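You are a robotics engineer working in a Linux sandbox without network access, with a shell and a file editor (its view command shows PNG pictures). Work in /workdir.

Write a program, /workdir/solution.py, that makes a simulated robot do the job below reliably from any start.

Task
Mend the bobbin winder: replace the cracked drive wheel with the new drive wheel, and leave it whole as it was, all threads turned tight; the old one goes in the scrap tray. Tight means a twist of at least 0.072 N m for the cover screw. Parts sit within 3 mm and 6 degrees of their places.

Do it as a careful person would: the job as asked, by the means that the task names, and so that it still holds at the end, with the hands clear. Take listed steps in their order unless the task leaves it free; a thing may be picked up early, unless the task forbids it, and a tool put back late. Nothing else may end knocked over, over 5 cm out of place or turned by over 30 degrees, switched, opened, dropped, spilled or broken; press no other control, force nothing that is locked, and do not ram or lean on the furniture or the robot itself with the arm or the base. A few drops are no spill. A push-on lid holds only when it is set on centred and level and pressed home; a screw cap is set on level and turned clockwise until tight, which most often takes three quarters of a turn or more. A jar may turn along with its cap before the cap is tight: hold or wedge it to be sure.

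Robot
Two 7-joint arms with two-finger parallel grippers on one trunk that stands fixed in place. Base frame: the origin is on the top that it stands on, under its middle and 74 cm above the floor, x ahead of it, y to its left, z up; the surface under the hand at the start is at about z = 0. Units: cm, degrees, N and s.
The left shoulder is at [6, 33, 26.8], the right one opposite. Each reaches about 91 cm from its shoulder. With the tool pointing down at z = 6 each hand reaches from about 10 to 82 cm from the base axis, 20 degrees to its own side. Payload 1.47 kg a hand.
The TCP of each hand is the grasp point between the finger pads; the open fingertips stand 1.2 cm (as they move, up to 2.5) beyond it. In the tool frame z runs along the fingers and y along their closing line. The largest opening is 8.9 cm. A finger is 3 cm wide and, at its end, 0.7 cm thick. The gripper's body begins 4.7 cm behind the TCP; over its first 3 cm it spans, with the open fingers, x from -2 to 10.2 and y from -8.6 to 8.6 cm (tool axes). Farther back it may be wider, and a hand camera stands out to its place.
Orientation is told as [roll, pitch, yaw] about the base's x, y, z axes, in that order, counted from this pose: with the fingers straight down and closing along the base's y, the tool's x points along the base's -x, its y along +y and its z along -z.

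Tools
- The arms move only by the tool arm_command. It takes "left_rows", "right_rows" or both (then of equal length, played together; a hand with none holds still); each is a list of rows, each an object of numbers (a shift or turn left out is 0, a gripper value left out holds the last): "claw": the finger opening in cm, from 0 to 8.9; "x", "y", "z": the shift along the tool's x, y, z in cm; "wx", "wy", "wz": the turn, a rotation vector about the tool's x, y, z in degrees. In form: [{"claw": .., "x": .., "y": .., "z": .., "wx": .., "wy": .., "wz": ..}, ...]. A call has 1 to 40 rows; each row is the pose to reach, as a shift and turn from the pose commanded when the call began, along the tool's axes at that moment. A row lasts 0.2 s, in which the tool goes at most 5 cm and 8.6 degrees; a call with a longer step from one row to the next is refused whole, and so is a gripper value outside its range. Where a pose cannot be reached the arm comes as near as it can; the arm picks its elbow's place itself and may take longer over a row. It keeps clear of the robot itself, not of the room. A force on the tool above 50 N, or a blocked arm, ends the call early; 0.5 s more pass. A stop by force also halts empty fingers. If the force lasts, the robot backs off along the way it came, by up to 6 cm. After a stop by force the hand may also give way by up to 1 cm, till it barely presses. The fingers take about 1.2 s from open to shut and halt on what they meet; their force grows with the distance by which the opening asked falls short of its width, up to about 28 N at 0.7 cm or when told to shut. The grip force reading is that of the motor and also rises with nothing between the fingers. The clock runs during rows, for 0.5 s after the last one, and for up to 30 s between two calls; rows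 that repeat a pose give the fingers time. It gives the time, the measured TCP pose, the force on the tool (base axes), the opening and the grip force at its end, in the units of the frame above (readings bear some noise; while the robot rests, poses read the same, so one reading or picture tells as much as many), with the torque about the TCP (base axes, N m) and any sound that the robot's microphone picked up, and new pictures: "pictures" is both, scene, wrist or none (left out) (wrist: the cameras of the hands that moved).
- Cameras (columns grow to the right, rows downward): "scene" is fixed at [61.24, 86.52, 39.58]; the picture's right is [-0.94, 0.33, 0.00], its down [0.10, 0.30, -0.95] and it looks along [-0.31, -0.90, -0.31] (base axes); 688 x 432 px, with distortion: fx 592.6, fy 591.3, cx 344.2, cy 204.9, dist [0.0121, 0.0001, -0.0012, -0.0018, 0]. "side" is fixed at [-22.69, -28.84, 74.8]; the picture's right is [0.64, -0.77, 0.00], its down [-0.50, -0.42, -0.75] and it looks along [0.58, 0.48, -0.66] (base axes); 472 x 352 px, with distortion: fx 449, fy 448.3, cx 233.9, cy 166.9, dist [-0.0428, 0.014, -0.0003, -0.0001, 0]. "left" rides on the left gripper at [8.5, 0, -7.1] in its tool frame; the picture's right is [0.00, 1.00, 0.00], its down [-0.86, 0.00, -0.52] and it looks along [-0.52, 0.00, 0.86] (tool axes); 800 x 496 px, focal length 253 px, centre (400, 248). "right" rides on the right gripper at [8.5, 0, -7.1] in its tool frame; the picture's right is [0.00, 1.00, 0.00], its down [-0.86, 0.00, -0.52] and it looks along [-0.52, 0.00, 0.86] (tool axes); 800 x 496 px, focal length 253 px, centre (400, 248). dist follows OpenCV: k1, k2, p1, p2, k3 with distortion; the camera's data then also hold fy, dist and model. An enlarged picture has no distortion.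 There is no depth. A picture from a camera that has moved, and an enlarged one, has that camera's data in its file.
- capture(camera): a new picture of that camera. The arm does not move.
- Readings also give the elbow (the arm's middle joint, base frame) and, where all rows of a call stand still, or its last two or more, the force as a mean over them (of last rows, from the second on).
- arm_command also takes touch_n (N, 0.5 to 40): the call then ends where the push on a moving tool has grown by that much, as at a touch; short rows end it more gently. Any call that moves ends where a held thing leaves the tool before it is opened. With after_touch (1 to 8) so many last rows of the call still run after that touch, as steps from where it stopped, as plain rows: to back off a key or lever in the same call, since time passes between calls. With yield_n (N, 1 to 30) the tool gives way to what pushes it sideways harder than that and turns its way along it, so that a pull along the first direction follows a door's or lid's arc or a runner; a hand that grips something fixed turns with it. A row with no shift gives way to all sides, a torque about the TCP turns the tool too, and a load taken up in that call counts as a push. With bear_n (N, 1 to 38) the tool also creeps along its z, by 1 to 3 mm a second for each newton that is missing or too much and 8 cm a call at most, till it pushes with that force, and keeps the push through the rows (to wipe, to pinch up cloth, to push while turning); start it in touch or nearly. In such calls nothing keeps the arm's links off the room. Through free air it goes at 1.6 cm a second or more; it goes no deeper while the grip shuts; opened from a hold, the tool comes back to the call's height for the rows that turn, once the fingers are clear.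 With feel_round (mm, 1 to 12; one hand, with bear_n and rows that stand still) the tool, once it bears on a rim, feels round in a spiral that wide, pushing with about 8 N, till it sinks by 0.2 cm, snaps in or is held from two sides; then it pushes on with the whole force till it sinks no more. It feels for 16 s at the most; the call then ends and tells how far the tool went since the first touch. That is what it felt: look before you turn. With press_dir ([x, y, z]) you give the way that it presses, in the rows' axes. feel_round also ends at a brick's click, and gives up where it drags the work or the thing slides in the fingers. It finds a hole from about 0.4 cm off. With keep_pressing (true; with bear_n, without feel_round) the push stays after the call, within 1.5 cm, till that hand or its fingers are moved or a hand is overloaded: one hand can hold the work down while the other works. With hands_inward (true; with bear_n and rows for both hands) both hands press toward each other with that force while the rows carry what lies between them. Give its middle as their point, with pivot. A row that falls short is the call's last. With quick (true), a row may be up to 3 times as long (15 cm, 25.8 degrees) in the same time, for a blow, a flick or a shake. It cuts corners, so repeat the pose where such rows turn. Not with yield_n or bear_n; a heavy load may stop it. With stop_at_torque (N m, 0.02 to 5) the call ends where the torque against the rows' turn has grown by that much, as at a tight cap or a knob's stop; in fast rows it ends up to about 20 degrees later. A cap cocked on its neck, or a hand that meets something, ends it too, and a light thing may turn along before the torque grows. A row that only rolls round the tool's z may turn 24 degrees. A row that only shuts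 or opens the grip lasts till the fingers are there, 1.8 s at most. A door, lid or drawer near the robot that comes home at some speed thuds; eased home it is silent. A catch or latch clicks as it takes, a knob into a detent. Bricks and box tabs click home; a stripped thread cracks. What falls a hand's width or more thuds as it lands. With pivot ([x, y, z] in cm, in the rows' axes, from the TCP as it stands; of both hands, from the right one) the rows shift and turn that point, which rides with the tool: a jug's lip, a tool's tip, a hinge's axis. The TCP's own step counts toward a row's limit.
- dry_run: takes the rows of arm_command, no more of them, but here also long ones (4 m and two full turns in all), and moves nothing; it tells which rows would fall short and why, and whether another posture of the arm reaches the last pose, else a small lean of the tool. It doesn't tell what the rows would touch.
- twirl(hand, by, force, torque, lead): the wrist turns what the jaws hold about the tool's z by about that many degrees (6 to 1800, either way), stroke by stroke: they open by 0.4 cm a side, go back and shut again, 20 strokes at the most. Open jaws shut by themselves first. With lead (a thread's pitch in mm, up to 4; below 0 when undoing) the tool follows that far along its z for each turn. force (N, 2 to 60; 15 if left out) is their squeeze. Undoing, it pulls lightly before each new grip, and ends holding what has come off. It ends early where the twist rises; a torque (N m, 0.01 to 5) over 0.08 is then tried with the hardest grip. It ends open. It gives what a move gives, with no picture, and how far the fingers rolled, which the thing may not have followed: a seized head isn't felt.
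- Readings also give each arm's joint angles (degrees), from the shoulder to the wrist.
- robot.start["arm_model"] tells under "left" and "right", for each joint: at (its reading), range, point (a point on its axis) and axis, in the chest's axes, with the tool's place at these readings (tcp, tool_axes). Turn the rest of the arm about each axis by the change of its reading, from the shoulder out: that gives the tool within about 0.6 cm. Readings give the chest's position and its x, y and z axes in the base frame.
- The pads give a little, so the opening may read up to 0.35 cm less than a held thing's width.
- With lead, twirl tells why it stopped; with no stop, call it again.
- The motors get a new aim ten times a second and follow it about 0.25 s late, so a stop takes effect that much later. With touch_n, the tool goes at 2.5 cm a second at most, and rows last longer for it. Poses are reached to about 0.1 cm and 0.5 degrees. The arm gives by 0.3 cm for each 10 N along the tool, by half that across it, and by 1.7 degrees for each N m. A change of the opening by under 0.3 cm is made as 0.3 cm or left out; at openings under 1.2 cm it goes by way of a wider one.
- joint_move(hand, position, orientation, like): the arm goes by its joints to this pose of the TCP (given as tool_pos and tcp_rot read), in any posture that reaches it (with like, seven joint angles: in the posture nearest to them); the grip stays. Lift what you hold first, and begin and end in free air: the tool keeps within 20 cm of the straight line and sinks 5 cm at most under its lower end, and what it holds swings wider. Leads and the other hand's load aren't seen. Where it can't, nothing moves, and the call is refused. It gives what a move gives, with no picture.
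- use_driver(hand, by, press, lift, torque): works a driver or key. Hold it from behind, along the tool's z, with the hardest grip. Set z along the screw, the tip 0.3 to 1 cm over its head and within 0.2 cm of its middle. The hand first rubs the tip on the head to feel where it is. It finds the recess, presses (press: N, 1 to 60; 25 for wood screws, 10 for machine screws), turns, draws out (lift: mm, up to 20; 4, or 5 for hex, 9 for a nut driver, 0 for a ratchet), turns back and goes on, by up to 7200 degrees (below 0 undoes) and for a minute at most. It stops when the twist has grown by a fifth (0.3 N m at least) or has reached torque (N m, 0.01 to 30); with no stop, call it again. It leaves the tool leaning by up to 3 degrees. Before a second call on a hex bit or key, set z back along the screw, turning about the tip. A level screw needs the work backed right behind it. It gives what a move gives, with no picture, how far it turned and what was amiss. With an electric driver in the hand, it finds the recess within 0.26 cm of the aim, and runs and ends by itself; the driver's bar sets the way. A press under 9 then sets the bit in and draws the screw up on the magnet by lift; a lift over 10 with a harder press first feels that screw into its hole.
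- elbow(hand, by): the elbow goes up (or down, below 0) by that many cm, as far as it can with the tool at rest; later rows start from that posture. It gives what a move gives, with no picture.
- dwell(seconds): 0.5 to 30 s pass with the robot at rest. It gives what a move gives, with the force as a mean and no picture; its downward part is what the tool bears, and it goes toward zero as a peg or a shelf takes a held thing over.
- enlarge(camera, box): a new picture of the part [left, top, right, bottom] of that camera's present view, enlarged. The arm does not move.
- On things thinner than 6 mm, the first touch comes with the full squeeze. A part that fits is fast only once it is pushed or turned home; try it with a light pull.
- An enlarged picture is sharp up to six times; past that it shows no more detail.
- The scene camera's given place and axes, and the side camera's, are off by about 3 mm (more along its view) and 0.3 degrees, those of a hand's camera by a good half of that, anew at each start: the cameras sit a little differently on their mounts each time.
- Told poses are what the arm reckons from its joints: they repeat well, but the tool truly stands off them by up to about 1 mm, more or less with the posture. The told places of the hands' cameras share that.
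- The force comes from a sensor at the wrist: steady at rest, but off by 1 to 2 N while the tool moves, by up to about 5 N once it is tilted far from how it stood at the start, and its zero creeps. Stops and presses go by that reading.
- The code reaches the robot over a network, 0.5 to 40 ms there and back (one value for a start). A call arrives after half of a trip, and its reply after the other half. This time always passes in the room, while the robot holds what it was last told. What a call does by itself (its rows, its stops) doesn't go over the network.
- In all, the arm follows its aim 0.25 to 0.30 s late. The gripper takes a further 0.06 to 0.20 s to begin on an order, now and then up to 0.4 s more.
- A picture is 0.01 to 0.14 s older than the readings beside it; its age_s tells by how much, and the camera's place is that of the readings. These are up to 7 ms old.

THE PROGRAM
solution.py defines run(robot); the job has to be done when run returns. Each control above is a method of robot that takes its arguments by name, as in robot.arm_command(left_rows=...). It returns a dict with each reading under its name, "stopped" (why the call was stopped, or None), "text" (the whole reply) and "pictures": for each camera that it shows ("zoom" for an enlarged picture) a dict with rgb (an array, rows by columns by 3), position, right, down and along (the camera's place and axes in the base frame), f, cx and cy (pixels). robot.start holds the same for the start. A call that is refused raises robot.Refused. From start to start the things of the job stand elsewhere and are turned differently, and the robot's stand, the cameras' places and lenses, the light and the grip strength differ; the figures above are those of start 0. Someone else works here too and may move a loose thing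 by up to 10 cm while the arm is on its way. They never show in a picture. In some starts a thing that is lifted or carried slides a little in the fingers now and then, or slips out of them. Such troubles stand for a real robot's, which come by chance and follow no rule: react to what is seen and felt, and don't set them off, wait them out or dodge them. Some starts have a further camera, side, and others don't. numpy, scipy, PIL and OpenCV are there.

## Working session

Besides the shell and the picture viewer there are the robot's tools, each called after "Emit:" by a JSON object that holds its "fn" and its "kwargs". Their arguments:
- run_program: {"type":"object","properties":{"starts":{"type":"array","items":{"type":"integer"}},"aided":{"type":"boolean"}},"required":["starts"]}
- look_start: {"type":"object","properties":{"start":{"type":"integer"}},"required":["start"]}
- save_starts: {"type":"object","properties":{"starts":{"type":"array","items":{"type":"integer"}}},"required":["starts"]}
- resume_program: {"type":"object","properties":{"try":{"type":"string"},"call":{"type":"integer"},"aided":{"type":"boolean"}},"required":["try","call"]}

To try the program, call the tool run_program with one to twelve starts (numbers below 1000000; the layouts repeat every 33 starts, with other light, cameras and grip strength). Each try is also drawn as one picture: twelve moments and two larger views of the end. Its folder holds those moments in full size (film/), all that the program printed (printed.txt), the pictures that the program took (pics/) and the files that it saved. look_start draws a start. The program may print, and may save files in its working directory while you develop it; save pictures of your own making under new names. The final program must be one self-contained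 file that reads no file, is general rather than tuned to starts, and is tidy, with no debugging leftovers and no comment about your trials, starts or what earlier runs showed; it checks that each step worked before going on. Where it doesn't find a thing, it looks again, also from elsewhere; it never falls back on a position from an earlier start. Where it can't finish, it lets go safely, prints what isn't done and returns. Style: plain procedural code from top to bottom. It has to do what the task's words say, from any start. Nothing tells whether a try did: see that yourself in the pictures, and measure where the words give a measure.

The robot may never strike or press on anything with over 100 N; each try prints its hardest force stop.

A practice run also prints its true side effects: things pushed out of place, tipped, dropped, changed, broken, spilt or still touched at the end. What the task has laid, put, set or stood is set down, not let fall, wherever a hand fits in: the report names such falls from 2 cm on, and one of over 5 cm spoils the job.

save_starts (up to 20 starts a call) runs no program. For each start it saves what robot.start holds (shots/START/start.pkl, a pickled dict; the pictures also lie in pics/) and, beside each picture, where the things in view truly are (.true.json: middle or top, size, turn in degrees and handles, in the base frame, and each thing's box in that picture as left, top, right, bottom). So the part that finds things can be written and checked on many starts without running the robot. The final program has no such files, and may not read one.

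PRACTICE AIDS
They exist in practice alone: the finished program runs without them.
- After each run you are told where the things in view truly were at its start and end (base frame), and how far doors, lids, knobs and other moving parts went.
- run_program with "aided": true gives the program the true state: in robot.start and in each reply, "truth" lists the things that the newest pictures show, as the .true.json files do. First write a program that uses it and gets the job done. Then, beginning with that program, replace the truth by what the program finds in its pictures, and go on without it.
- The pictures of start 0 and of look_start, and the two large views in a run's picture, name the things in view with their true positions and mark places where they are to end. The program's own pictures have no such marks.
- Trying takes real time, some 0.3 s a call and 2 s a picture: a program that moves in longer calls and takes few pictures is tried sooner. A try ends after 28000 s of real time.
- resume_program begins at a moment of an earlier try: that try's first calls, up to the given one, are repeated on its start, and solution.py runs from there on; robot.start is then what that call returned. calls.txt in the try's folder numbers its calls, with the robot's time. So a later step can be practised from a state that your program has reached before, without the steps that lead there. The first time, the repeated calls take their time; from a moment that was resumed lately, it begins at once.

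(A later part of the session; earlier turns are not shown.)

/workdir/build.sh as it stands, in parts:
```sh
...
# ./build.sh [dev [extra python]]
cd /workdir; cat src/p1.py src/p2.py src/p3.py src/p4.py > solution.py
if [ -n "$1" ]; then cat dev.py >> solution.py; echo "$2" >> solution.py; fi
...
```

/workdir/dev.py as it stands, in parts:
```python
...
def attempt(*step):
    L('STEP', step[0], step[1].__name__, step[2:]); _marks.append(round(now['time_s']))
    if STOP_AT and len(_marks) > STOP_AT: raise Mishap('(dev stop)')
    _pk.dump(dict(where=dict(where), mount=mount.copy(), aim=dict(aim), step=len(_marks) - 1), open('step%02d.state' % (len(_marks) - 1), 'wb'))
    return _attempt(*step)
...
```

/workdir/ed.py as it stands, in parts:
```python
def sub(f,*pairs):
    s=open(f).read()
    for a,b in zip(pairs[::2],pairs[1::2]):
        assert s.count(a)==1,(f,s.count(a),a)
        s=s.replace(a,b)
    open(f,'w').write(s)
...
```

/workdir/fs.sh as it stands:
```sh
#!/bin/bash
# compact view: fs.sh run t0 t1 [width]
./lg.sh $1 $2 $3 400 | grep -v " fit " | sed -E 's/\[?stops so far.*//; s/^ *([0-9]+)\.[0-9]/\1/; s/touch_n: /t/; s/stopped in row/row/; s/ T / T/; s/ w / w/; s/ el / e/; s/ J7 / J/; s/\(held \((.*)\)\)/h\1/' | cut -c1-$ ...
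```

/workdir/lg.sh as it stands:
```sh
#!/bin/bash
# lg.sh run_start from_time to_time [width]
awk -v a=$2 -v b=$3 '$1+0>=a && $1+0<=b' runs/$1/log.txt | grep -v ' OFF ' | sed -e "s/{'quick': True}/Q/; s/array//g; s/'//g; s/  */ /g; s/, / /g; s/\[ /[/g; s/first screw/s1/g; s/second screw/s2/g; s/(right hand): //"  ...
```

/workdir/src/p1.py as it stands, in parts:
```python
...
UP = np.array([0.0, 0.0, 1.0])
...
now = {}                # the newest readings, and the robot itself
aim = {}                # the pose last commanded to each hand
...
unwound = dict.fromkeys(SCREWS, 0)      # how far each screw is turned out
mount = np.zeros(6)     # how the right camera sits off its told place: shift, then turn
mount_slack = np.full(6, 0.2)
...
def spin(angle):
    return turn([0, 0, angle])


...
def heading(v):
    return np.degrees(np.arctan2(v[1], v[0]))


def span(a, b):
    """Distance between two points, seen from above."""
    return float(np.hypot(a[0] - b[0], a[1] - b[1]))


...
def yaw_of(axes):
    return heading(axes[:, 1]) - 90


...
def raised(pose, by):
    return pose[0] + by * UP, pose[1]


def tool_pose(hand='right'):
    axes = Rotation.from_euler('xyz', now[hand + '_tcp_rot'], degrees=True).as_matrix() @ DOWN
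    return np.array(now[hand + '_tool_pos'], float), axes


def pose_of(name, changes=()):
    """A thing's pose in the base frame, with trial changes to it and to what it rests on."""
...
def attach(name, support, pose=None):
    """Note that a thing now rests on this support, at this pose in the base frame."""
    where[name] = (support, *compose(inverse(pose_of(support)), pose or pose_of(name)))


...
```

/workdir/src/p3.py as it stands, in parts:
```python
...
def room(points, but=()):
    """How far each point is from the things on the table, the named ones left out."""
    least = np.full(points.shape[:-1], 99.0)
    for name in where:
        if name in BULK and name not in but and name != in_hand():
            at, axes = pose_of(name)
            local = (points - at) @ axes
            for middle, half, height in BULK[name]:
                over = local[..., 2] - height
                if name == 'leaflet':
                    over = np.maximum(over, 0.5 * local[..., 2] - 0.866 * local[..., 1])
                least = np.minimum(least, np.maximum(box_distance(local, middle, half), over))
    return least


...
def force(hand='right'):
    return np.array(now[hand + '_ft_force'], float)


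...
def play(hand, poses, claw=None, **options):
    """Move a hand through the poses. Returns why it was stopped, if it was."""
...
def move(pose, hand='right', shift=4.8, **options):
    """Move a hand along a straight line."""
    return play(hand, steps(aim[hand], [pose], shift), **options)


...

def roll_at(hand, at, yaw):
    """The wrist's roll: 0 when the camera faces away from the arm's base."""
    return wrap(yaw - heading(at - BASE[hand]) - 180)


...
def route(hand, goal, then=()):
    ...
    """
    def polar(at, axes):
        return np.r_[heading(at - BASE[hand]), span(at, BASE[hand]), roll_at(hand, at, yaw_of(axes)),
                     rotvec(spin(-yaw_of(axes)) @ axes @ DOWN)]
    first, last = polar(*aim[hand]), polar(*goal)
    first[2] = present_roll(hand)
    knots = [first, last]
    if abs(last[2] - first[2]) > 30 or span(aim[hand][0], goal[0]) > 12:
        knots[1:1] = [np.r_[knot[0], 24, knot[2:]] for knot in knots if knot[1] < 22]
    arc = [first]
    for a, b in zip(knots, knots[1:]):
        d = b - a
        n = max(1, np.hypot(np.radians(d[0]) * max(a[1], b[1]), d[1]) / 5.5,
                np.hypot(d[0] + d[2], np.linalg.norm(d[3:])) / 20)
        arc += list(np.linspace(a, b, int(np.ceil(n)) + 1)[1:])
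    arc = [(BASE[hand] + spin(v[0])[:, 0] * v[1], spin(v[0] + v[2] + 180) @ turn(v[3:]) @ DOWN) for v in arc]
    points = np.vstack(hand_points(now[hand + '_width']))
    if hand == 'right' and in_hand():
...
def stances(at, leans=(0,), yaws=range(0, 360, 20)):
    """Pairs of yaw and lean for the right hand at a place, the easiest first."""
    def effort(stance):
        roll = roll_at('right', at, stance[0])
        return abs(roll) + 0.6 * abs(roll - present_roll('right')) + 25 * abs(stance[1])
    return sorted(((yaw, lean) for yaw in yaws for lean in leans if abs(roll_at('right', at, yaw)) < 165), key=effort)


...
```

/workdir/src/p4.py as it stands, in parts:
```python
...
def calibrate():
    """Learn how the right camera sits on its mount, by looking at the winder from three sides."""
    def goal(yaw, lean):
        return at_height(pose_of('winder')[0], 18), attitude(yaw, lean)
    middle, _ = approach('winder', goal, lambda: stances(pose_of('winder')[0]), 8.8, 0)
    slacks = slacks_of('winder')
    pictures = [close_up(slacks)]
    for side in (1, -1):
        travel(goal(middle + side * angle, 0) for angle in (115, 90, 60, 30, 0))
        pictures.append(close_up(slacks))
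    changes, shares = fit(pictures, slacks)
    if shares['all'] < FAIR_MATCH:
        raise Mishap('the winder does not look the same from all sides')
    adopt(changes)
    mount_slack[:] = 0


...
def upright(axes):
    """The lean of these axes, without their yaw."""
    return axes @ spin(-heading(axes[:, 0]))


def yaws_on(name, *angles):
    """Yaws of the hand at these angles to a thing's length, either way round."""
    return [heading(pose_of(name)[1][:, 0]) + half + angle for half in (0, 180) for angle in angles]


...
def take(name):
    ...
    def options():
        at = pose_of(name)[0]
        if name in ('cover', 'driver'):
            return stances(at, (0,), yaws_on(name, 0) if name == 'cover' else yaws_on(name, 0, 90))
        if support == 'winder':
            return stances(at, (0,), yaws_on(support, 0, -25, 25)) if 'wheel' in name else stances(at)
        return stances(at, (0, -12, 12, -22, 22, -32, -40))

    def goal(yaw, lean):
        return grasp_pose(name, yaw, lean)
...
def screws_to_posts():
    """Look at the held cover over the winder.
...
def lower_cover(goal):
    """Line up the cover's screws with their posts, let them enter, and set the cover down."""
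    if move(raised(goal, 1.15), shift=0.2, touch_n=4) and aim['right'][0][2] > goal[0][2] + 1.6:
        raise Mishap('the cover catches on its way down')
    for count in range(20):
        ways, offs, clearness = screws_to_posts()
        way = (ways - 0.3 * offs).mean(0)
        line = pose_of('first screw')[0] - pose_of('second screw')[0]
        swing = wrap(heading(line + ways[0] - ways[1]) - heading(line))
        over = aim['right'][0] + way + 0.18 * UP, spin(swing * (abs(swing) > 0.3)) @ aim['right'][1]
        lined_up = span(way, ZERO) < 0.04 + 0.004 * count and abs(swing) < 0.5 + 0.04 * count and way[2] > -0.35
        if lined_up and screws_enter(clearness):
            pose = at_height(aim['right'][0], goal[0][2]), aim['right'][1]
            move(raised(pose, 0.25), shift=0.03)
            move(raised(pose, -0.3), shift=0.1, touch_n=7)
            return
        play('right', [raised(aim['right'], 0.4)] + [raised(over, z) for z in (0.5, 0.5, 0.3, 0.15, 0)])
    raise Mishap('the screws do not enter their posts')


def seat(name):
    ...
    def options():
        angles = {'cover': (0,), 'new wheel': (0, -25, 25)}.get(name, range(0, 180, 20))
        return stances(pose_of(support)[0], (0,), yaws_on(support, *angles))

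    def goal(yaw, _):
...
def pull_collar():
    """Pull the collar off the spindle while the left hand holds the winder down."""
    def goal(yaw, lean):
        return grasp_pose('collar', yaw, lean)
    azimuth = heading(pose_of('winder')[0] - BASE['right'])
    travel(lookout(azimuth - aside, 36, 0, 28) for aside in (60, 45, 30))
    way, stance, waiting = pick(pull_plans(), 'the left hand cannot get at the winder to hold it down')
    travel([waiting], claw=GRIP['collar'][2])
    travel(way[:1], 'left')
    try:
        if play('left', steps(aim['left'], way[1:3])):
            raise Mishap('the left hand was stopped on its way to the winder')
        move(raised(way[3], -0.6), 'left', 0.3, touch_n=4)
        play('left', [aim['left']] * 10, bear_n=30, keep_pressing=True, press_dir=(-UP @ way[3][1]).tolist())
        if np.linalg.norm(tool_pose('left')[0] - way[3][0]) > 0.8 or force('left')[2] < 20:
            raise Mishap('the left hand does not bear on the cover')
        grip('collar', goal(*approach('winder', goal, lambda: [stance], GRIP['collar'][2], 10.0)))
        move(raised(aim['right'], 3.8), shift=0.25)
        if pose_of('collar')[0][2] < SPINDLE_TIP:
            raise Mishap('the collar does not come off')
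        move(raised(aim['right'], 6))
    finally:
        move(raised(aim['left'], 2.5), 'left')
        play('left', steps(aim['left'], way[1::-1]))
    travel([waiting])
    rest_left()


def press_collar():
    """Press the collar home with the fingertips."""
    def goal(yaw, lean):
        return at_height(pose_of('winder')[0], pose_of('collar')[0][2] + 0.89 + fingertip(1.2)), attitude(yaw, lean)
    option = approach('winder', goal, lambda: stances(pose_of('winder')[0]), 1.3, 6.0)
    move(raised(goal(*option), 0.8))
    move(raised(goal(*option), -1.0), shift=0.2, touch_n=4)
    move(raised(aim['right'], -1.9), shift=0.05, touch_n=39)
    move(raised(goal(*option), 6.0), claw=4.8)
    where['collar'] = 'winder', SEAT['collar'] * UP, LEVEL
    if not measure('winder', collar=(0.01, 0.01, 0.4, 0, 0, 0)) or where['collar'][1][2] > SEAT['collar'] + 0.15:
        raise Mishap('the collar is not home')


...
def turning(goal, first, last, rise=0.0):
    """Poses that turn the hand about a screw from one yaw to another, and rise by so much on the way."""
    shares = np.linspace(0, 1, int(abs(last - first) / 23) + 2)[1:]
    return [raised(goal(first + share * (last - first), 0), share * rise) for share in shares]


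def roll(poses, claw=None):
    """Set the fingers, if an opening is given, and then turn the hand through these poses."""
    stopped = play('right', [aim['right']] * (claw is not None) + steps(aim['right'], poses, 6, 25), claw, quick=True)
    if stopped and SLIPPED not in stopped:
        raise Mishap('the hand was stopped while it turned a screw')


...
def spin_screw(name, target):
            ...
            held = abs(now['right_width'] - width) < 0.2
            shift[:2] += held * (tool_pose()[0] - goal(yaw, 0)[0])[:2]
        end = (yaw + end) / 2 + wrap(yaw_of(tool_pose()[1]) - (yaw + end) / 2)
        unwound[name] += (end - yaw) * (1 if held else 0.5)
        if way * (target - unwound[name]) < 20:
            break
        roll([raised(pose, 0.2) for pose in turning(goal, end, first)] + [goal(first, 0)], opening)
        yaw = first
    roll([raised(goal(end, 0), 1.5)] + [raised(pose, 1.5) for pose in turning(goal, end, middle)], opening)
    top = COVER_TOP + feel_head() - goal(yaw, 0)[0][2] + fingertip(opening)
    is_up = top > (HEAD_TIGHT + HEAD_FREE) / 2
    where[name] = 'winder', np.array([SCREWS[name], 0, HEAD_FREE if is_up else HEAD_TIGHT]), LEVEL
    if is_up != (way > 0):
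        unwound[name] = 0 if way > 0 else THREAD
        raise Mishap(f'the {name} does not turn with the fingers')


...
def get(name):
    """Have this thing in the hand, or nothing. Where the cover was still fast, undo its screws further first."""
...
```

Emit:
{"fn": "run_program", "kwargs": {"starts": [20,21,30,24,25,26,28,29], "aided": true}}

```text
start 20: the program ran to its end; ended at 267 s after 181 calls; force stops 0; side effects: none; picture: runs/046_start20/film.png
truly, at the start (base frame, cm): bobbin winder middle [14.0, 6.9, 5.5], turned -82.0 degrees; new drive wheel middle [18.9, -16.9, 1.1], turned 166.0 degrees; wheel cover middle [13.6, 9.9, 6.9], turned -82.0 degrees; bobbin middle [13.6, 9.9, 10.0], turned -82.0 degrees; cover screw middle [13.0, 14.2, 8.0], turned -82.0 degrees; bobbin collar middle [13.6, 9.9, 9.0], turned -82.0 degrees; scrap top [29.3, 24.6, 0.4], turned -82.0 degrees; leaflet middle [55.3, -1.8, 13.3], turned -74.0 degrees; cross screwdriver middle [38.2, -24.0, 7.8], turned -85.0 degrees; scrap tray middle [29.3, 24.6, 1.1], turned -82.0 degrees
truly, at the end (base frame, cm): bobbin winder middle [13.9, 6.7, 5.5], turned -82.0 degrees; new drive wheel middle [18.9, -16.9, 1.1], turned 166.0 degrees; wheel cover middle [13.5, 9.8, 7.0], turned -82.0 degrees; bobbin middle [28.8, 9.9, 0.6], turned -103.0 degrees; cover screw middle [12.9, 14.1, 8.5], turned 30.0 degrees; cover screw middle [14.1, 5.3, 8.5], turned 26.0 degrees; bobbin collar middle [30.7, -1.5, 0.5], turned 97.0 degrees; scrap top [29.3, 24.6, 0.4], turned -82.0 degrees; scrap tray middle [29.3, 24.6, 1.1], turned -82.0 degrees; leaflet middle [55.3, -1.8, 13.3], turned -74.0 degrees
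Trying again: the hand cannot get at the winder.
  t 259.4 step 6
Trying again: the hand cannot get at the winder.
  t 262.7 step 6
Stopped: the hand cannot get at the winder. Not done: take the cover off; lay the cracked wheel in the scrap tray; fit the new wheel; put the cover on; run the first screw in; run the second screw in; tighten the first screw; tighten the second screw; put the screwdriver back; put the collar on; press the collar home; put the bobbin on.
t 266.9 cpu 16

start 21: the program ran to its end; ended at 710 s after 550 calls; force stops 0; side effects: none; picture: runs/046_start21/film.png
truly, at the start (base frame, cm): bobbin winder middle [25.3, -22.8, 5.5], turned -128.0 degrees; new drive wheel middle [13.9, -39.6, 1.1], turned 129.0 degrees; wheel cover middle [27.1, -20.4, 6.9], turned -128.0 degrees; bobbin middle [27.1, -20.4, 10.0], turned -128.0 degrees; cover screw middle [29.8, -16.9, 8.0], turned -128.0 degrees; bobbin collar middle [27.1, -20.4, 9.0], turned -128.0 degrees; scrap top [20.7, 0.0, 0.4], turned -59.0 degrees; leaflet middle [50.2, -20.4, 13.3], turned -99.0 degrees; cross screwdriver middle [24.1, -46.7, 7.8], turned -91.0 degrees; scrap tray middle [20.7, 0.0, 1.1], turned -59.0 degrees
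truly, at the end (base frame, cm): bobbin winder middle [25.2, -22.8, 5.5], turned -127.0 degrees; new drive wheel middle [27.0, -20.4, 6.9], turned -143.0 degrees; wheel cover middle [27.0, -20.4, 6.9], turned -128.0 degrees; bobbin middle [27.0, -20.4, 10.0], turned -112.0 degrees; cover screw middle [29.7, -16.9, 8.0], turned -37.0 degrees; cover screw middle [24.4, -23.9, 8.0], turned -97.0 degrees; bobbin collar middle [27.0, -20.4, 9.0], turned -4.0 degrees; cracked drive wheel middle [20.7, 0.0, 1.5], turned -96.0 degrees; scrap top [20.7, 0.0, 0.4], turned -59.0 degrees; leaflet middle [50.2, -20.4, 13.3], turned -99.0 degrees; cross screwdriver middle [24.0, -46.8, 7.8], turned -123.0 degrees; scrap tray middle [20.7, 0.0, 1.1], turned -59.0 degrees
The bobbin winder is mended.
t 709.9 cpu 41

start 30: the program ran to its end; ended at 709 s after 729 calls; force stops 0; side effects: none; picture: runs/046_start30/film.png
truly, at the start (base frame, cm): bobbin winder middle [18.7, -0.3, 5.5], turned -48.0 degrees; new drive wheel middle [2.3, -14.5, 1.1], turned -156.0 degrees; wheel cover middle [16.7, 1.9, 6.9], turned -48.0 degrees; bobbin middle [16.7, 1.9, 10.0], turned -48.0 degrees; bobbin collar middle [16.7, 1.9, 9.0], turned -48.0 degrees; scrap top [26.2, 25.3, 0.4], turned -79.0 degrees; cross screwdriver middle [31.4, -19.7, 7.8], turned -85.0 degrees; leaflet middle [49.9, 12.7, 13.3], turned -100.0 degrees; scrap tray middle [26.2, 25.3, 1.1], turned -79.0 degrees
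truly, at the end (base frame, cm): bobbin winder middle [18.7, -0.4, 5.5], turned -48.0 degrees; new drive wheel middle [16.7, 1.9, 6.9], turned -64.0 degrees; wheel cover middle [16.7, 1.8, 6.9], turned -48.0 degrees; bobbin middle [16.7, 1.8, 10.0], turned -36.0 degrees; cover screw middle [13.7, 5.1, 8.0], turned 46.0 degrees; cover screw middle [19.6, -1.4, 8.0], turned 6.0 degrees; bobbin collar middle [16.6, 1.9, 9.0], turned 70.0 degrees; cracked drive wheel middle [26.3, 25.4, 1.5], turned -78.0 degrees; scrap top [26.2, 25.3, 0.4], turned -79.0 degrees; cross screwdriver middle [31.0, -19.5, 7.8], turned -63.0 degrees; scrap tray middle [26.2, 25.3, 1.1], turned -79.0 degrees; leaflet middle [49.9, 12.7, 13.3], turned -100.0 degrees
Trying again: the right hand was stopped on its way: stopped in row 8 (right hand): the arm was blocked (forearm on something outside); the commanded pose is now the measured one.
  t 315.6 step 8
The bobbin winder is mended.
t 708.8 cpu 29

start 24: the program ran to its end; ended at 768 s after 645 calls; force stops 0; side effects: none; picture: runs/046_start24/film.png
truly, at the start (base frame, cm): bobbin winder middle [13.3, -5.5, 5.5], turned -84.0 degrees; new drive wheel middle [26.8, -42.0, 1.1], turned 6.0 degrees; wheel cover middle [13.0, -2.5, 6.9], turned -84.0 degrees; bobbin middle [13.0, -2.5, 10.0], turned -84.0 degrees; cover screw middle [12.5, 1.9, 8.0], turned -84.0 degrees; bobbin collar middle [13.0, -2.5, 9.0], turned -84.0 degrees; scrap top [36.6, -8.8, 0.4], turned -161.0 degrees; cross screwdriver middle [37.9, -42.7, 7.8], turned -84.0 degrees; leaflet middle [61.0, -12.9, 13.3], turned -94.0 degrees; scrap tray middle [36.6, -8.8, 1.1], turned -161.0 degrees
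truly, at the end (base frame, cm): bobbin winder middle [12.5, -3.5, 5.5], turned -82.0 degrees; new drive wheel middle [12.1, -0.6, 6.9], turned 110.0 degrees; wheel cover middle [12.0, -0.5, 6.9], turned 98.0 degrees; bobbin middle [12.1, -0.6, 10.0], turned -86.0 degrees; cover screw middle [12.7, -4.9, 8.0], turned 50.0 degrees; cover screw middle [11.5, 3.8, 8.0], turned 132.0 degrees; bobbin collar middle [12.1, -0.5, 9.0], turned 96.0 degrees; cracked drive wheel middle [36.7, -8.8, 1.5], turned -116.0 degrees; scrap top [36.6, -8.8, 0.4], turned -161.0 degrees; scrap tray middle [36.6, -8.8, 1.1], turned -161.0 degrees
Trying again: the screws do not enter their posts.
  t 415.2 step 9
The bobbin winder is mended.
t 767.8 cpu 44

start 25: the program ran to its end; ended at 630 s after 488 calls; force stops 0; side effects: none; picture: runs/046_start25/film.png
truly, at the start (base frame, cm): bobbin winder middle [26.2, -22.7, 5.5], turned -91.0 degrees; new drive wheel middle [40.9, -39.8, 1.1], turned -127.0 degrees; wheel cover middle [26.3, -19.7, 6.9], turned -91.0 degrees; bobbin middle [26.3, -19.7, 10.0], turned -91.0 degrees; cover screw middle [26.4, -15.3, 8.0], turned -91.0 degrees; cover screw middle [26.2, -24.1, 8.0], turned -91.0 degrees; bobbin collar middle [26.3, -19.7, 9.0], turned -91.0 degrees; scrap top [15.2, -1.9, 0.4], turned -12.0 degrees; leaflet middle [50.7, -9.5, 13.3], turned -50.0 degrees; cross screwdriver middle [51.1, -30.9, 7.8], turned -42.0 degrees; scrap tray middle [15.2, -1.9, 1.1], turned -12.0 degrees
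truly, at the end (base frame, cm): bobbin winder middle [26.2, -22.7, 5.5], turned -91.0 degrees; new drive wheel middle [26.2, -19.7, 6.9], turned -63.0 degrees; wheel cover middle [26.3, -19.8, 6.9], turned -92.0 degrees; bobbin middle [26.3, -19.7, 10.0], turned -81.0 degrees; cover screw middle [26.4, -15.3, 8.0], turned -51.0 degrees; cover screw middle [26.2, -24.1, 8.0], turned 2.0 degrees; bobbin collar middle [26.3, -19.7, 9.0], turned -4.0 degrees; cracked drive wheel middle [15.1, -2.0, 1.5], turned -76.0 degrees; scrap top [15.2, -1.9, 0.4], turned -12.0 degrees; leaflet middle [50.7, -9.5, 13.3], turned -50.0 degrees; cross screwdriver middle [51.2, -31.0, 7.8], turned -5.0 degrees; scrap tray middle [15.2, -1.9, 1.1], turned -12.0 degrees
The bobbin winder is mended.
t 630.1 cpu 22

start 26: the program ran to its end; ended at 652 s after 482 calls; force stops 0; side effects: none; picture: runs/046_start26/film.png
truly, at the start (base frame, cm): bobbin winder middle [31.2, -15.1, 5.5], turned -64.0 degrees; new drive wheel middle [14.4, -12.4, 1.1], turned 126.0 degrees; wheel cover middle [29.8, -12.5, 6.9], turned -64.0 degrees; bobbin middle [29.8, -12.5, 10.0], turned -64.0 degrees; cover screw middle [27.9, -8.5, 8.0], turned -64.0 degrees; cover screw middle [31.8, -16.4, 8.0], turned -64.0 degrees; bobbin collar middle [29.8, -12.5, 9.0], turned -64.0 degrees; scrap top [17.3, 8.5, 0.4], turned -52.0 degrees; cross screwdriver middle [30.3, -42.5, 7.8], turned -84.0 degrees; leaflet middle [53.1, -9.2, 13.3], turned -83.0 degrees; scrap tray middle [17.3, 8.5, 1.1], turned -52.0 degrees
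truly, at the end (base frame, cm): bobbin winder middle [31.2, -15.5, 5.5], turned -63.0 degrees; new drive wheel middle [29.8, -12.9, 6.9], turned 159.0 degrees; wheel cover middle [29.8, -12.8, 6.9], turned -62.0 degrees; bobbin middle [29.8, -12.8, 10.0], turned -71.0 degrees; cover screw middle [27.8, -8.9, 8.0], turned -5.0 degrees; cover screw middle [31.8, -16.8, 8.0], turned -17.0 degrees; bobbin collar middle [29.8, -12.9, 9.0], turned 4.0 degrees; cracked drive wheel middle [17.5, 8.4, 1.5], turned -78.0 degrees; scrap top [17.3, 8.6, 0.4], turned -52.0 degrees; leaflet middle [53.1, -9.2, 13.3], turned -83.0 degrees; cross screwdriver middle [30.2, -42.6, 7.8], turned -116.0 degrees; scrap tray middle [17.3, 8.6, 1.1], turned -52.0 degrees
The bobbin winder is mended.
t 651.5 cpu 28

start 28: the program ran to its end; ended at 645 s after 476 calls; force stops 0; side effects: none; picture: runs/046_start28/film.png
truly, at the start (base frame, cm): bobbin winder middle [23.9, -16.6, 5.5], turned -64.0 degrees; new drive wheel middle [32.0, -34.6, 1.1], turned -85.0 degrees; wheel cover middle [22.6, -13.9, 6.9], turned -64.0 degrees; bobbin middle [22.6, -13.9, 10.0], turned -64.0 degrees; cover screw middle [20.6, -10.0, 8.0], turned -64.0 degrees; cover screw middle [24.5, -17.9, 8.0], turned -64.0 degrees; bobbin collar middle [22.6, -13.9, 9.0], turned -64.0 degrees; scrap top [18.5, 6.8, 0.4], turned -56.0 degrees; leaflet middle [50.7, -8.9, 13.3], turned -95.0 degrees; cross screwdriver middle [26.0, -45.1, 7.8], turned -88.0 degrees; scrap tray middle [18.5, 6.8, 1.1], turned -56.0 degrees
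truly, at the end (base frame, cm): bobbin winder middle [23.9, -16.7, 5.5], turned -64.0 degrees; new drive wheel middle [22.5, -14.0, 6.9], turned 6.0 degrees; wheel cover middle [22.5, -13.9, 6.9], turned -65.0 degrees; bobbin middle [22.6, -13.9, 10.0], turned -69.0 degrees; cover screw middle [20.6, -10.0, 8.0], turned -5.0 degrees; cover screw middle [24.5, -17.9, 8.0], turned -15.0 degrees; bobbin collar middle [22.5, -14.0, 9.0], turned 73.0 degrees; cracked drive wheel middle [18.4, 6.6, 1.5], turned -75.0 degrees; scrap top [18.5, 6.8, 0.4], turned -56.0 degrees; scrap tray middle [18.5, 6.8, 1.1], turned -56.0 degrees; leaflet middle [50.7, -8.9, 13.3], turned -95.0 degrees; cross screwdriver middle [26.0, -45.4, 7.8], turned -118.0 degrees
The bobbin winder is mended.
t 644.8 cpu 21

start 29: the program ran to its end; ended at 99 s after 114 calls; force stops 3, the hardest at 76 N; side effects: none; picture: runs/046_start29/film.png
truly, at the start (base frame, cm): bobbin winder middle [22.9, -14.8, 5.5], turned -17.0 degrees; new drive wheel middle [16.7, -31.3, 1.1], turned -167.0 degrees; wheel cover middle [20.1, -14.0, 6.9], turned -17.0 degrees; bobbin middle [20.1, -14.0, 10.0], turned -17.0 degrees; cover screw middle [15.9, -12.6, 8.0], turned -17.0 degrees; cover screw middle [24.3, -15.3, 8.0], turned -17.0 degrees; bobbin collar middle [20.1, -14.0, 9.0], turned -17.0 degrees; scrap top [12.3, 9.3, 0.4], turned -66.0 degrees; leaflet middle [50.7, -2.8, 13.3], turned -60.0 degrees; cross screwdriver middle [49.9, -27.4, 7.8], turned -46.0 degrees; scrap tray middle [12.3, 9.3, 1.1], turned -66.0 degrees
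truly, at the end (base frame, cm): bobbin winder middle [22.9, -14.8, 5.5], turned -17.0 degrees; new drive wheel middle [16.7, -31.3, 1.1], turned -167.0 degrees; wheel cover middle [20.1, -14.0, 6.9], turned -17.0 degrees; bobbin middle [26.0, 0.1, 0.6], turned 3.0 degrees; cover screw middle [15.9, -12.7, 8.0], turned -17.0 degrees; cover screw middle [24.3, -15.3, 8.0], turned -17.0 degrees; bobbin collar middle [20.1, -14.0, 9.0], turned -17.0 degrees; scrap top [12.3, 9.3, 0.4], turned -66.0 degrees; scrap tray middle [12.3, 9.3, 1.1], turned -66.0 degrees; cross screwdriver middle [49.9, -27.4, 7.8], turned -46.0 degrees; leaflet middle [50.7, -2.8, 13.3], turned -60.0 degrees
Trying again: the left hand does not bear on the cover.
  t 57.8 step 3
Trying again: the left hand does not bear on the cover.
  t 76.3 step 3
Stopped: the left hand does not bear on the cover. Not done: pull the collar off; undo the first screw; undo the second screw; take the cover off; lay the cracked wheel in the scrap tray; fit the new wheel; put the cover on; run the first screw in; run the second screw in; tighten the first screw; tighten the second screw; put the screwdriver back; put the collar on; press the collar home; put the bobbin on.
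t 99.3 cpu 12
```

```bash
cd /workdir && ./fs.sh 046_start29 46 58 200 | head -9; echo; ./fs.sh 046_start20 250 260 210 | head -12; echo; ./fs.sh 046_start30 308 335 170 | grep -v truth | head -24; grep -h HEAD runs/046*/log.txt | awk '{printf "%s ", $NF}'
```

```text
46 #46 r 9 Q [41.81 -36.84 27.99] [0.1 12.1 173.6] F [0.1 -0.1 0.1] T0.0 w4.55 e53 J15 
46 #47 unreachable [(l 13)] [15.17 -14.86 11.19] 11 (row 9: the arm would meet the other arm; short by 5.3 cm and 15.0 degrees; no clear postu
49 #52 r 1 Q [41.74 -36.94 27.99] [0.1 12.1 173.5] F [-0.1 0.2 -0.2] T-0.01 w4.85 e53 J15 
51 #54 l 11 Q [10.67 -4.66 16.29] [0.3 -45.0 -45.8] F [-1.0 -1.7 -2.6] T0.17 w0.0 e54 J-85 
52 #55 l 2 [16.34 -10.38 12.78] [-0.2 -44.8 -45.2] F [-1.4 -1.4 -2.9] T0.2 w0.0 e55 J-52 
54 #56 l 7 {t4} [16.37 -10.44 11.16] [-0.2 -44.9 -45.1] F [-1.5 -1.1 -1.7] T0.18 w0.0 e55 J-45 row 7 (left hand): TOUCH 
56 #57 l 10 {bear_n: 30 keep_pressing: True} [16.37 -10.5 11.15] [0.1 -45.1 -45.1] F [-0.9 -1.4 -1.0] T0.19 w0.0 e55 J-45 row 4 (left hand): the force on the tool passed its limit at 62 N (the reading
56 #58 l 1 [16.4 -10.48 13.52] [0.1 -45.1 -45.1] F [-1.2 -1.1 -2.7] T0.15 w0.0 e55 J-58 
57 #59 l 2 [11.0 -4.76 16.15] [-0.1 -45.1 -45.1] F [-1.3 -1.6 -2.9] T0.21 w0.0 e54 J-83 

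250 #159 r 1 Q [12.98 14.02 10.89] [0.0 0.1 140.1] F [1.4 0.6 2.3] T0.01 w0.87 e55 J129 
253 #160 r 11 Q [12.97 13.99 10.93] [0.1 0.1 17.1] F [0.4 -0.2 0.0] T0.01 w0.87 e51 J-88 
255 #161 r 8 Q [12.97 14.01 12.36] [0.0 -0.1 -46.9] F [0.4 -0.3 0.6] T0.01 w1.95 e54 J-34 
256 #162 r 1 [12.97 14.02 12.35] [0.0 -0.1 -46.9] F [0.4 -0.3 0.6] T0.01 w0.0 e54 J-34 
258 #163 r 17 {t3} [13.0 14.01 11.7] [0.0 -0.1 -46.9] F [0.5 -0.1 0.6] T0.01 w0.0 e53 J-34 row 9 TOUCH 
259 #164 r 1 [12.96 14.01 12.3] [0.1 -0.1 -46.9] F [0.5 0.0 0.1] T0.02 w0.0 e54 J-34 
259 #164 HEAD 9.27
259 #164 STEP cover park ()
259 #165 unreachable [(r 5)] [13.66 9.42 8.61] -83 (row 1: the arm would meet the other arm; short by 3.0 cm and 0.0 degrees; another posture
259 #166 unreachable [(r 14)] [13.66 9.42 8.61] -263 (row 1: the arm would meet the other arm; short by 3.0 cm and 0.0 degrees; another posture
259 #166 MISHAP <run_path>.Mishap: the hand cannot get at the winder
259 #168 truth [(in winder [13.9 6.7 5.5] -82.0 0) (ive wheel [18.9 -16.9 1.1] 166.0 0) (eel cover [13.5 9.8 7.0] -82.0 0) (bobbin [28.8 9.9 0.6] -103.0 0) (ver screw [12.9 14.1 8.5] 30.0 0) (ver screw [14.1 5.

315 #303 r 15 Q [10.91 11.35 14.62] [0.3 -12.8 -127.8] F [0.0 -0.6 0.2] T-0.02 w3.4 e27 J80 row 8 the arm was blocked (forearm on something outside); the commanded pose i
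315 #303 MISHAP <run_path>.Mishap: the right hand was stopped on its way: row 8 the arm was blocked (forearm on something outside); the commanded pose is now the measured
317 #306 r 1 [10.91 11.33 14.6] [0.4 -12.8 -127.8] F [-0.2 -0.3 0.0] T0.0 w6.4 e27 J80 [the right forearm leant on something up to 7 N hardest press of base trunk or arm 
319 #307 r 2 {t10} [10.9 11.35 19.55] [0.3 -12.9 -127.8] F [-0.3 -0.2 0.0] T0.0 w6.4 e30 J80 [the right forearm leant on something up to 5 N hardest press of base trunk o
321 #308 elbow [14.7 -25.39 54.19]
321 #309 unreachable [(r 8)] [2.4 -15. 3.6] -80 (row 3: the arm would meet the robots body; short by 2.7 cm and 6.0 degrees; another post
321 #310 unreachable [(r 8)] [2.4 -15. 3.6] -100 (row 3: the arm would meet the robots body; short by 2.2 cm and 3.0 degrees; another post
321 #311 unreachable [(r 8)] [2.4 -15. 3.6] -120 (row 3: the arm would meet the robots body; short by 1.7 cm and 1.0 degrees; another post
321 #312 unreachable [(r 8)] [2.4 -15. 3.6] -60 (row 3: the arm would meet the robots body; short by 2.7 cm and 8.0 degrees; another post
321 #313 unreachable [(r 8)] [2.4 -15. 3.6] -140 (row 3: the arm would meet the robots body; short by 1.0 cm and 1.0 degrees; another post
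321 #314 unreachable [(r 8)] [2.4 -15. 3.6] -40 (row 3: the arm would meet the robots body; short by 3.4 cm and 13.0 degrees; another pos
321 #315 unreachable [(r 8)] [2.4 -15. 3.6] -160 (row 4: the arm would meet the robots body; short by 4.8 cm and 7.0 degrees; another post
321 #316 unreachable [(r 9)] [2.4 -15. 3.6] -20 (row 3: the arm would meet the robots body; short by 1.8 cm and 8.0 degrees; another post
321 #317 unreachable [(r 8)] [2.4 -15. 3.6] -180 (row 4: the arm would meet the robots body; short by 3.7 cm and 8.0 degrees; another post
321 #318 unreachable [(r 10)] [2.4 -15. 3.6] 0 (row 3: the arm would meet the robots body; short by 0.6 cm and 3.0 degrees; another post
321 #319 unreachable [(r 8)] [2.4 -15. 3.6] -200 (row 8: the arm would meet the robots body; short by 1.0 cm and 0.0 degrees; another post
321 #320 unreachable [(r 11)] [2.4 -15. 3.6] 20 (row 4: the arm would meet the robots body; short by 2.7 cm and 16.0 degrees; another pos
321 #321 unreachable [(r 8)] [2.4 -15. 3.6] -220 (row 8: the arm would meet the robots body; short by 1.3 cm and 0.0 degrees; another post
321 #322 unreachable [(r 12)] [2.4 -15. 3.6] 40 (row 4: the arm would meet the robots body; short by 1.5 cm and 10.0 degrees; another pos
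321 #323 unreachable [(r 9)] [2.4 -15. 3.6] -240 (row 9: the arm would meet the robots body; short by 5.8 cm and 0.0 degrees; another post
321 #324 unreachable [(r 13)] [2.4 -15. 3.6] 60 (row 6: the arm would meet the robots body; short by 0.9 cm and 7.0 degrees; another post
321 #325 unreachable [(r 14)] [2.4 -15. 3.6] 80 (row 6: the arm would meet the robots body; short by 0.4 cm and 3.0 degrees; another post
321 #326 unreachable [(r 8)] [2.43 -15.16 3.86] -80 (row 3: the arm would meet the robots body; short by 2.7 cm and 6.0 degrees; another post
321 #327 unreachable [(r 7)] [2.37 -14.84 3.86] -80 (row 3: the arm would meet the robots body; short by 2.7 cm and 6.0 degrees; another post
9.29 9.27 9.33 9.31 8.83 8.83 9.23 9.21 8.73 8.73 9.34 9.35 8.86 8.85 9.29 9.29 8.8 8.8 9.28 9.29 8.8 8.8 9.25 9.24 8.76 8.79 
```

```bash
cd /workdir && grep "measured winder" runs/046_start24/log.txt | cut -c1-80 | head -20;  ./fs.sh 046_start24 335 372 150 | head -26
```

```text
  18.5 #15   measured winder True [13.   -2.58  0.  ] -83.9 [8.87, 8.85] [('in w
  27.6 #26   measured winder True [12.94 -2.57  0.01] -84.0 [8.87, 8.85] [('in w
  60.1 #59   measured winder True [12.93 -2.58  0.01] -84.0 [8.85, 8.78] [('in w
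  87.6 #85   measured winder True [12.91 -2.55  0.  ] -84.0 [8.84, 8.86] [('in w
 174.2 #127   measured winder True [12.94 -2.63  0.02] -84.0 [9.25, 8.78] [('in 
 259.4 #169   measured winder True [12.92 -2.59  0.01] -84.0 [9.31, 9.33] [('in 
 278.4 #188   measured winder True [12.92 -2.58  0.02] -84.0 [3.3, 3.3] [('in wi
 309.8 #221   measured winder True [12.92 -2.6   0.02] -84.0 [3.3, 3.3] [('in wi
 338.6 #246   measured winder True [12.86 -2.53  0.03] -84.0 [3.3, 3.3] [('in wi
 437.4 #392   measured winder True [12.11 -0.67  0.03] -82.2 [3.3, 3.3] [('in wi
 471.5 #442   measured winder True [12.1  -0.6   0.03] -82.3 [9.35, 9.23] [('in 
 559.5 #484   measured winder True [12.09 -0.55  0.03] -82.3 [8.8, 9.35] [('in w
 661.1 #537   measured winder True [12.12 -0.59  0.03] -82.4 [8.95, 8.76] [('in 
 679.6 #556   measured winder True [12.12 -0.65  0.03] -82.3 [8.88, 8.81] [('in 
 724.9 #601   measured winder True [12.09 -0.63  0.02] -82.3 [8.82, 8.86] [('in 
 736.2 #615   measured winder True [12.09 -0.65  0.02] -82.3 [8.81, 8.9] [('in w
 747.8 #620   measured winder True [12.09 -0.62  0.02] -82.3 [8.87, 8.94] [('in 
 758.0 #635   measured winder True [12.09 -0.62  0.01] -82.3 [8.84, 8.97] [('in 
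336 #242 r 5 {t12} [29.96 14.43 5.33] [0.0 0.1 -120.1] F [-0.3 -0.3 -0.7] T-0.01 w5.79 e51 J12 h[29.91 14.44 2.22] 
338 #245 r 8 Q [13.82 -11.49 18.09] [0.1 -0.3 -84.0] F [-0.2 0.2 -0.5] T0.0 w5.79 e49 J-37 h[13.78 -11.53 14.98] 
338 #246 measured winder True [12.86 -2.53 0.03] -84.0 [3.3 3.3] [(in winder [13.2 -5.5 5.5] -84.0 0) (ive wheel [12.9 -2.5 6.9] 117.0 0) (eel cover [
340 #248 r 2 Q [12.8 -2.44 16.62] [0.0 0.0 -84.0] F [-0.2 0.1 -0.5] T0.0 w5.79 e55 J-30 h[12.76 -2.46 13.51] 
342 #250 r 1 [12.89 -2.49 15.21] [0.1 0.1 -84.0] F [-0.4 -0.5 -0.5] T-0.01 w5.79 e55 J-30 h[12.89 -2.47 12.11] 
348 #252 r 28 {t4} [12.86 -2.55 9.74] [0.0 0.1 -84.0] F [-0.5 -0.1 -0.2] T0.0 w5.79 e56 J-29 h[12.85 -2.53 6.64] 
348 #255 POSTS [0.03 -0.03 -0.19] [0.01 -0.03 -0.18] [-0.09 -0.12] [-0.1 0.06] [1.71 1.86] [0 0]
350 #256 r 6 [12.86 -2.54 9.7] [0.0 0.1 -84.0] F [-0.3 -0.1 -0.5] T0.0 w5.79 e56 J-29 h[12.85 -2.52 6.6 ] 
350 #259 POSTS [0.03 -0.04 -0.15] [0.01 -0.04 -0.15] [-0.09 -0.14] [-0.1 0.06] [1.69 1.89] [0 0]
352 #260 r 6 [12.97 -2.55 9.81] [0.0 0.1 -84.0] F [-0.3 -0.1 -0.2] T-0.01 w5.79 e56 J-29 h[12.96 -2.53 6.71] 
352 #263 POSTS [-0.07 -0.01 -0.23] [-0.09 -0.01 -0.23] [-0.09 -0.12] [-0.1 0.06] [1.72 1.92] [0 0]
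355 #264 r 6 [12.92 -2.61 9.75] [0.0 0.1 -84.0] F [-0.2 -0.1 -0.4] T0.0 w5.79 e56 J-29 h[12.91 -2.59 6.65] 
355 #267 POSTS [-0.02 0.05 -0.19] [-0.05 0.05 -0.19] [-0.09 -0.09] [-0.1 0.07] [1.76 1.95] [0 0]
356 #268 r 3 [12.89 -2.64 9.62] [0.0 0.1 -84.0] F [0.0 -0.2 -0.3] T0.0 w5.79 e56 J-29 h[12.88 -2.62 6.52] 
356 #271 POSTS [-0.01 0.05 -0.03] [-0.04 0.05 -0.05] [-0.07 -0.12] [-0.1 0.06] [1.7 1.88] [0 0]
358 #272 r 3 [12.9 -2.64 9.5] [0.0 0.1 -84.0] F [-0.9 -0.3 -0.4] T-0.01 w5.79 e56 J-29 h[12.89 -2.62 6.4 ] 
358 #275 POSTS [-0.01 0.05 0.05] [-0.04 0.04 0.08] [-0.07 -0.1 ] [-0.1 0.06] [1.67 1.86] [0 0]
359 #276 r 3 [12.88 -2.63 9.35] [0.0 0.1 -84.0] F [-0.7 -0.5 -0.7] T-0.01 w5.79 e56 J-29 h[12.87 -2.61 6.25] 
359 #279 POSTS [-0. 0.05 0.13] [-0.04 0.04 0.21] [-0.03 -0.06] [-0.1 0.06] [1.72 1.91] [0 0]
361 #280 r 3 [12.84 -2.64 9.25] [0.0 0.1 -84.1] F [-3.1 -0.3 -0.8] T-0.11 w5.89 e56 J-29 h[12.83 -2.62 6.15] 
361 #283 POSTS [-0.19 -0. 0.22] [-0.37 -0.02 0.3 ] [-0.14 -0.03] [-0.24 0.1 ] [1.81 1.48] [17 2]
363 #284 r 6 [12.85 -2.49 9.81] [0.0 0.1 -83.8] F [-5.1 0.1 0.8] T0.0 w5.89 e56 J-29 h[12.84 -2.47 6.71] 
363 #287 POSTS [-0.2 -0.06 -0.31] [-0.36 -0.08 -0.21] [-0.15 0.06] [-0.24 -0.1 ] [2.03 1.67] [2 2]
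366 #288 r 6 [12.66 -2.54 9.62] [0.0 0.0 -83.0] F [-0.2 -0.3 -0.5] T-0.01 w5.89 e56 J-30 h[12.65 -2.53 6.52] 
366 #291 POSTS [-0.07 -0.01 -0.11] [-0.1 -0.01 0.01] [-0.15 -0.03] [-0.22 -0.1 ] [1.87 1.7 ] [2 2]
368 #292 r 3 [12.65 -2.56 9.5] [0.0 0.0 -83.0] F [-0.2 -0.1 -0.5] T-0.01 w5.89 e56 J-30 h[12.64 -2.55 6.4 ] 
```

```bash
cd /workdir
python3 - <<'E'
from ed import *
sub('src/p1.py',"mount = np.zeros(6) ","""twisted = {}            # for each thing, how far the hand's yaw on it was from the thing's own heading
mount = np.zeros(6) """)
sub('src/p3.py',"""        knots[1:1] = [np.r_[knot[0], 24, knot[2:]] for knot in knots if knot[1] < 22]
""","""        knots[1:1] = [np.r_[min(knot[0], 68), max(knot[1], 24), knot[2:]]    # wide of the trunk and the arm's base
                      for knot in knots if knot[0] > 72 or knot[1] < 22]
""","""def roll_at(hand""",'''def press(hand, push):
    """Lower a hand onto what is close under it, and on until it pushes with this force. Returns whether it does."""
    wanted = force(hand)[2] + push
    move(raised(aim[hand], -2.1), hand, 0.25, touch_n=4)
    for _ in range(10):
        missing = wanted - force(hand)[2]
        if missing < 1.5 or move(raised(aim[hand], -min(0.4, 0.025 * missing)), hand, 0.08):
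            break
    return wanted - force(hand)[2] < 5


def roll_at(hand''')
sub('src/p4.py',"""        move(raised(way[3], -0.6), 'left', 0.3, touch_n=4)
        play('left', [aim['left']] * 10, bear_n=30, keep_pressing=True, press_dir=(-UP @ way[3][1]).tolist())
        if np.linalg.norm(tool_pose('left')[0] - way[3][0]) > 0.8 or force('left')[2] < 20:
""","""        if not press('left', 30) or np.linalg.norm(tool_pose('left')[0] - way[3][0]) > 0.8:
""","""    move(raised(goal(*option), -1.0), shift=0.2, touch_n=4)
    move(raised(aim['right'], -1.9), shift=0.05, touch_n=39)
""","""    press('right', 39)
""","""        move(raised(aim['left'], 2.5), 'left')
""","""        move(raised(tool_pose('left'), 2.0), 'left')
""","""    roll([raised(goal(end, 0), 1.5)] + [raised(pose, 1.5) for pose in turning(goal, end, middle)], opening)
""","""    roll([raised(pose, 0.2) for pose in turning(goal, end, middle)] + [raised(goal(middle, 0), 1.5)], opening)
""","""    at, axes = pose_of(name)
    attach(name, 'hand', (at, upright(axes) @ spin(yaw_of(tool_pose()[1]))))
""","""    (at, axes), yaw = pose_of(name), yaw_of(tool_pose()[1])
    twisted[name] = twisted.get(name, 0) + yaw - heading(axes[:, 0])
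    attach(name, 'hand', (at, upright(axes) @ spin(yaw)))
""","""        angles = {'cover': (0,), 'new wheel': (0, -25, 25)}.get(name, range(0, 180, 20))
        return stances(pose_of(support)[0], (0,), yaws_on(support, *angles))
""","""        yaws = yaws_on(support, *((0, -25, 25) if name == 'new wheel' else range(0, 180, 20)))
        if name in ('cover', 'driver'):     # the same way round as before, if that can be done
            yaws = yaws_on(support, twisted[name])[:1 if now['mishaps'] < 3 else 2]
        return stances(pose_of(support)[0], (0,), yaws)
""","""        if name in ('cover', 'driver'):
            return stances(at, (0,), yaws_on(name, 0) if name == 'cover' else yaws_on(name, 0, 90))
""","""        if name == 'cover' and support == 'table':
            return [(yaw, 0) for yaw in yaws_on(name, 0)]
        if name in ('cover', 'driver'):
            return stances(at, (0,), yaws_on(name, 0) if name == 'cover' else yaws_on(name, 0, 90))
""","""    for count in range(20):
        ways, offs, clearness = screws_to_posts()
""","""    width = now['right_width']
    for count in range(20):
        if abs(now['right_width'] - width) > 0.05 or span(aim['right'][0], goal[0]) > 0.6:
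            break
        ways, offs, clearness = screws_to_posts()
""")
sub('dev.py',"step=len(_marks) - 1)","step=len(_marks) - 1, twisted=dict(twisted), unwound=dict(unwound))","mount_slack[:] = 0\n","mount_slack[:] = 0; twisted.update(st.get('twisted', {})); unwound.update(st.get('unwound', {}))\n")
E
./build.sh dev "TRIES=4"
```

```text
1552 solution.py
```

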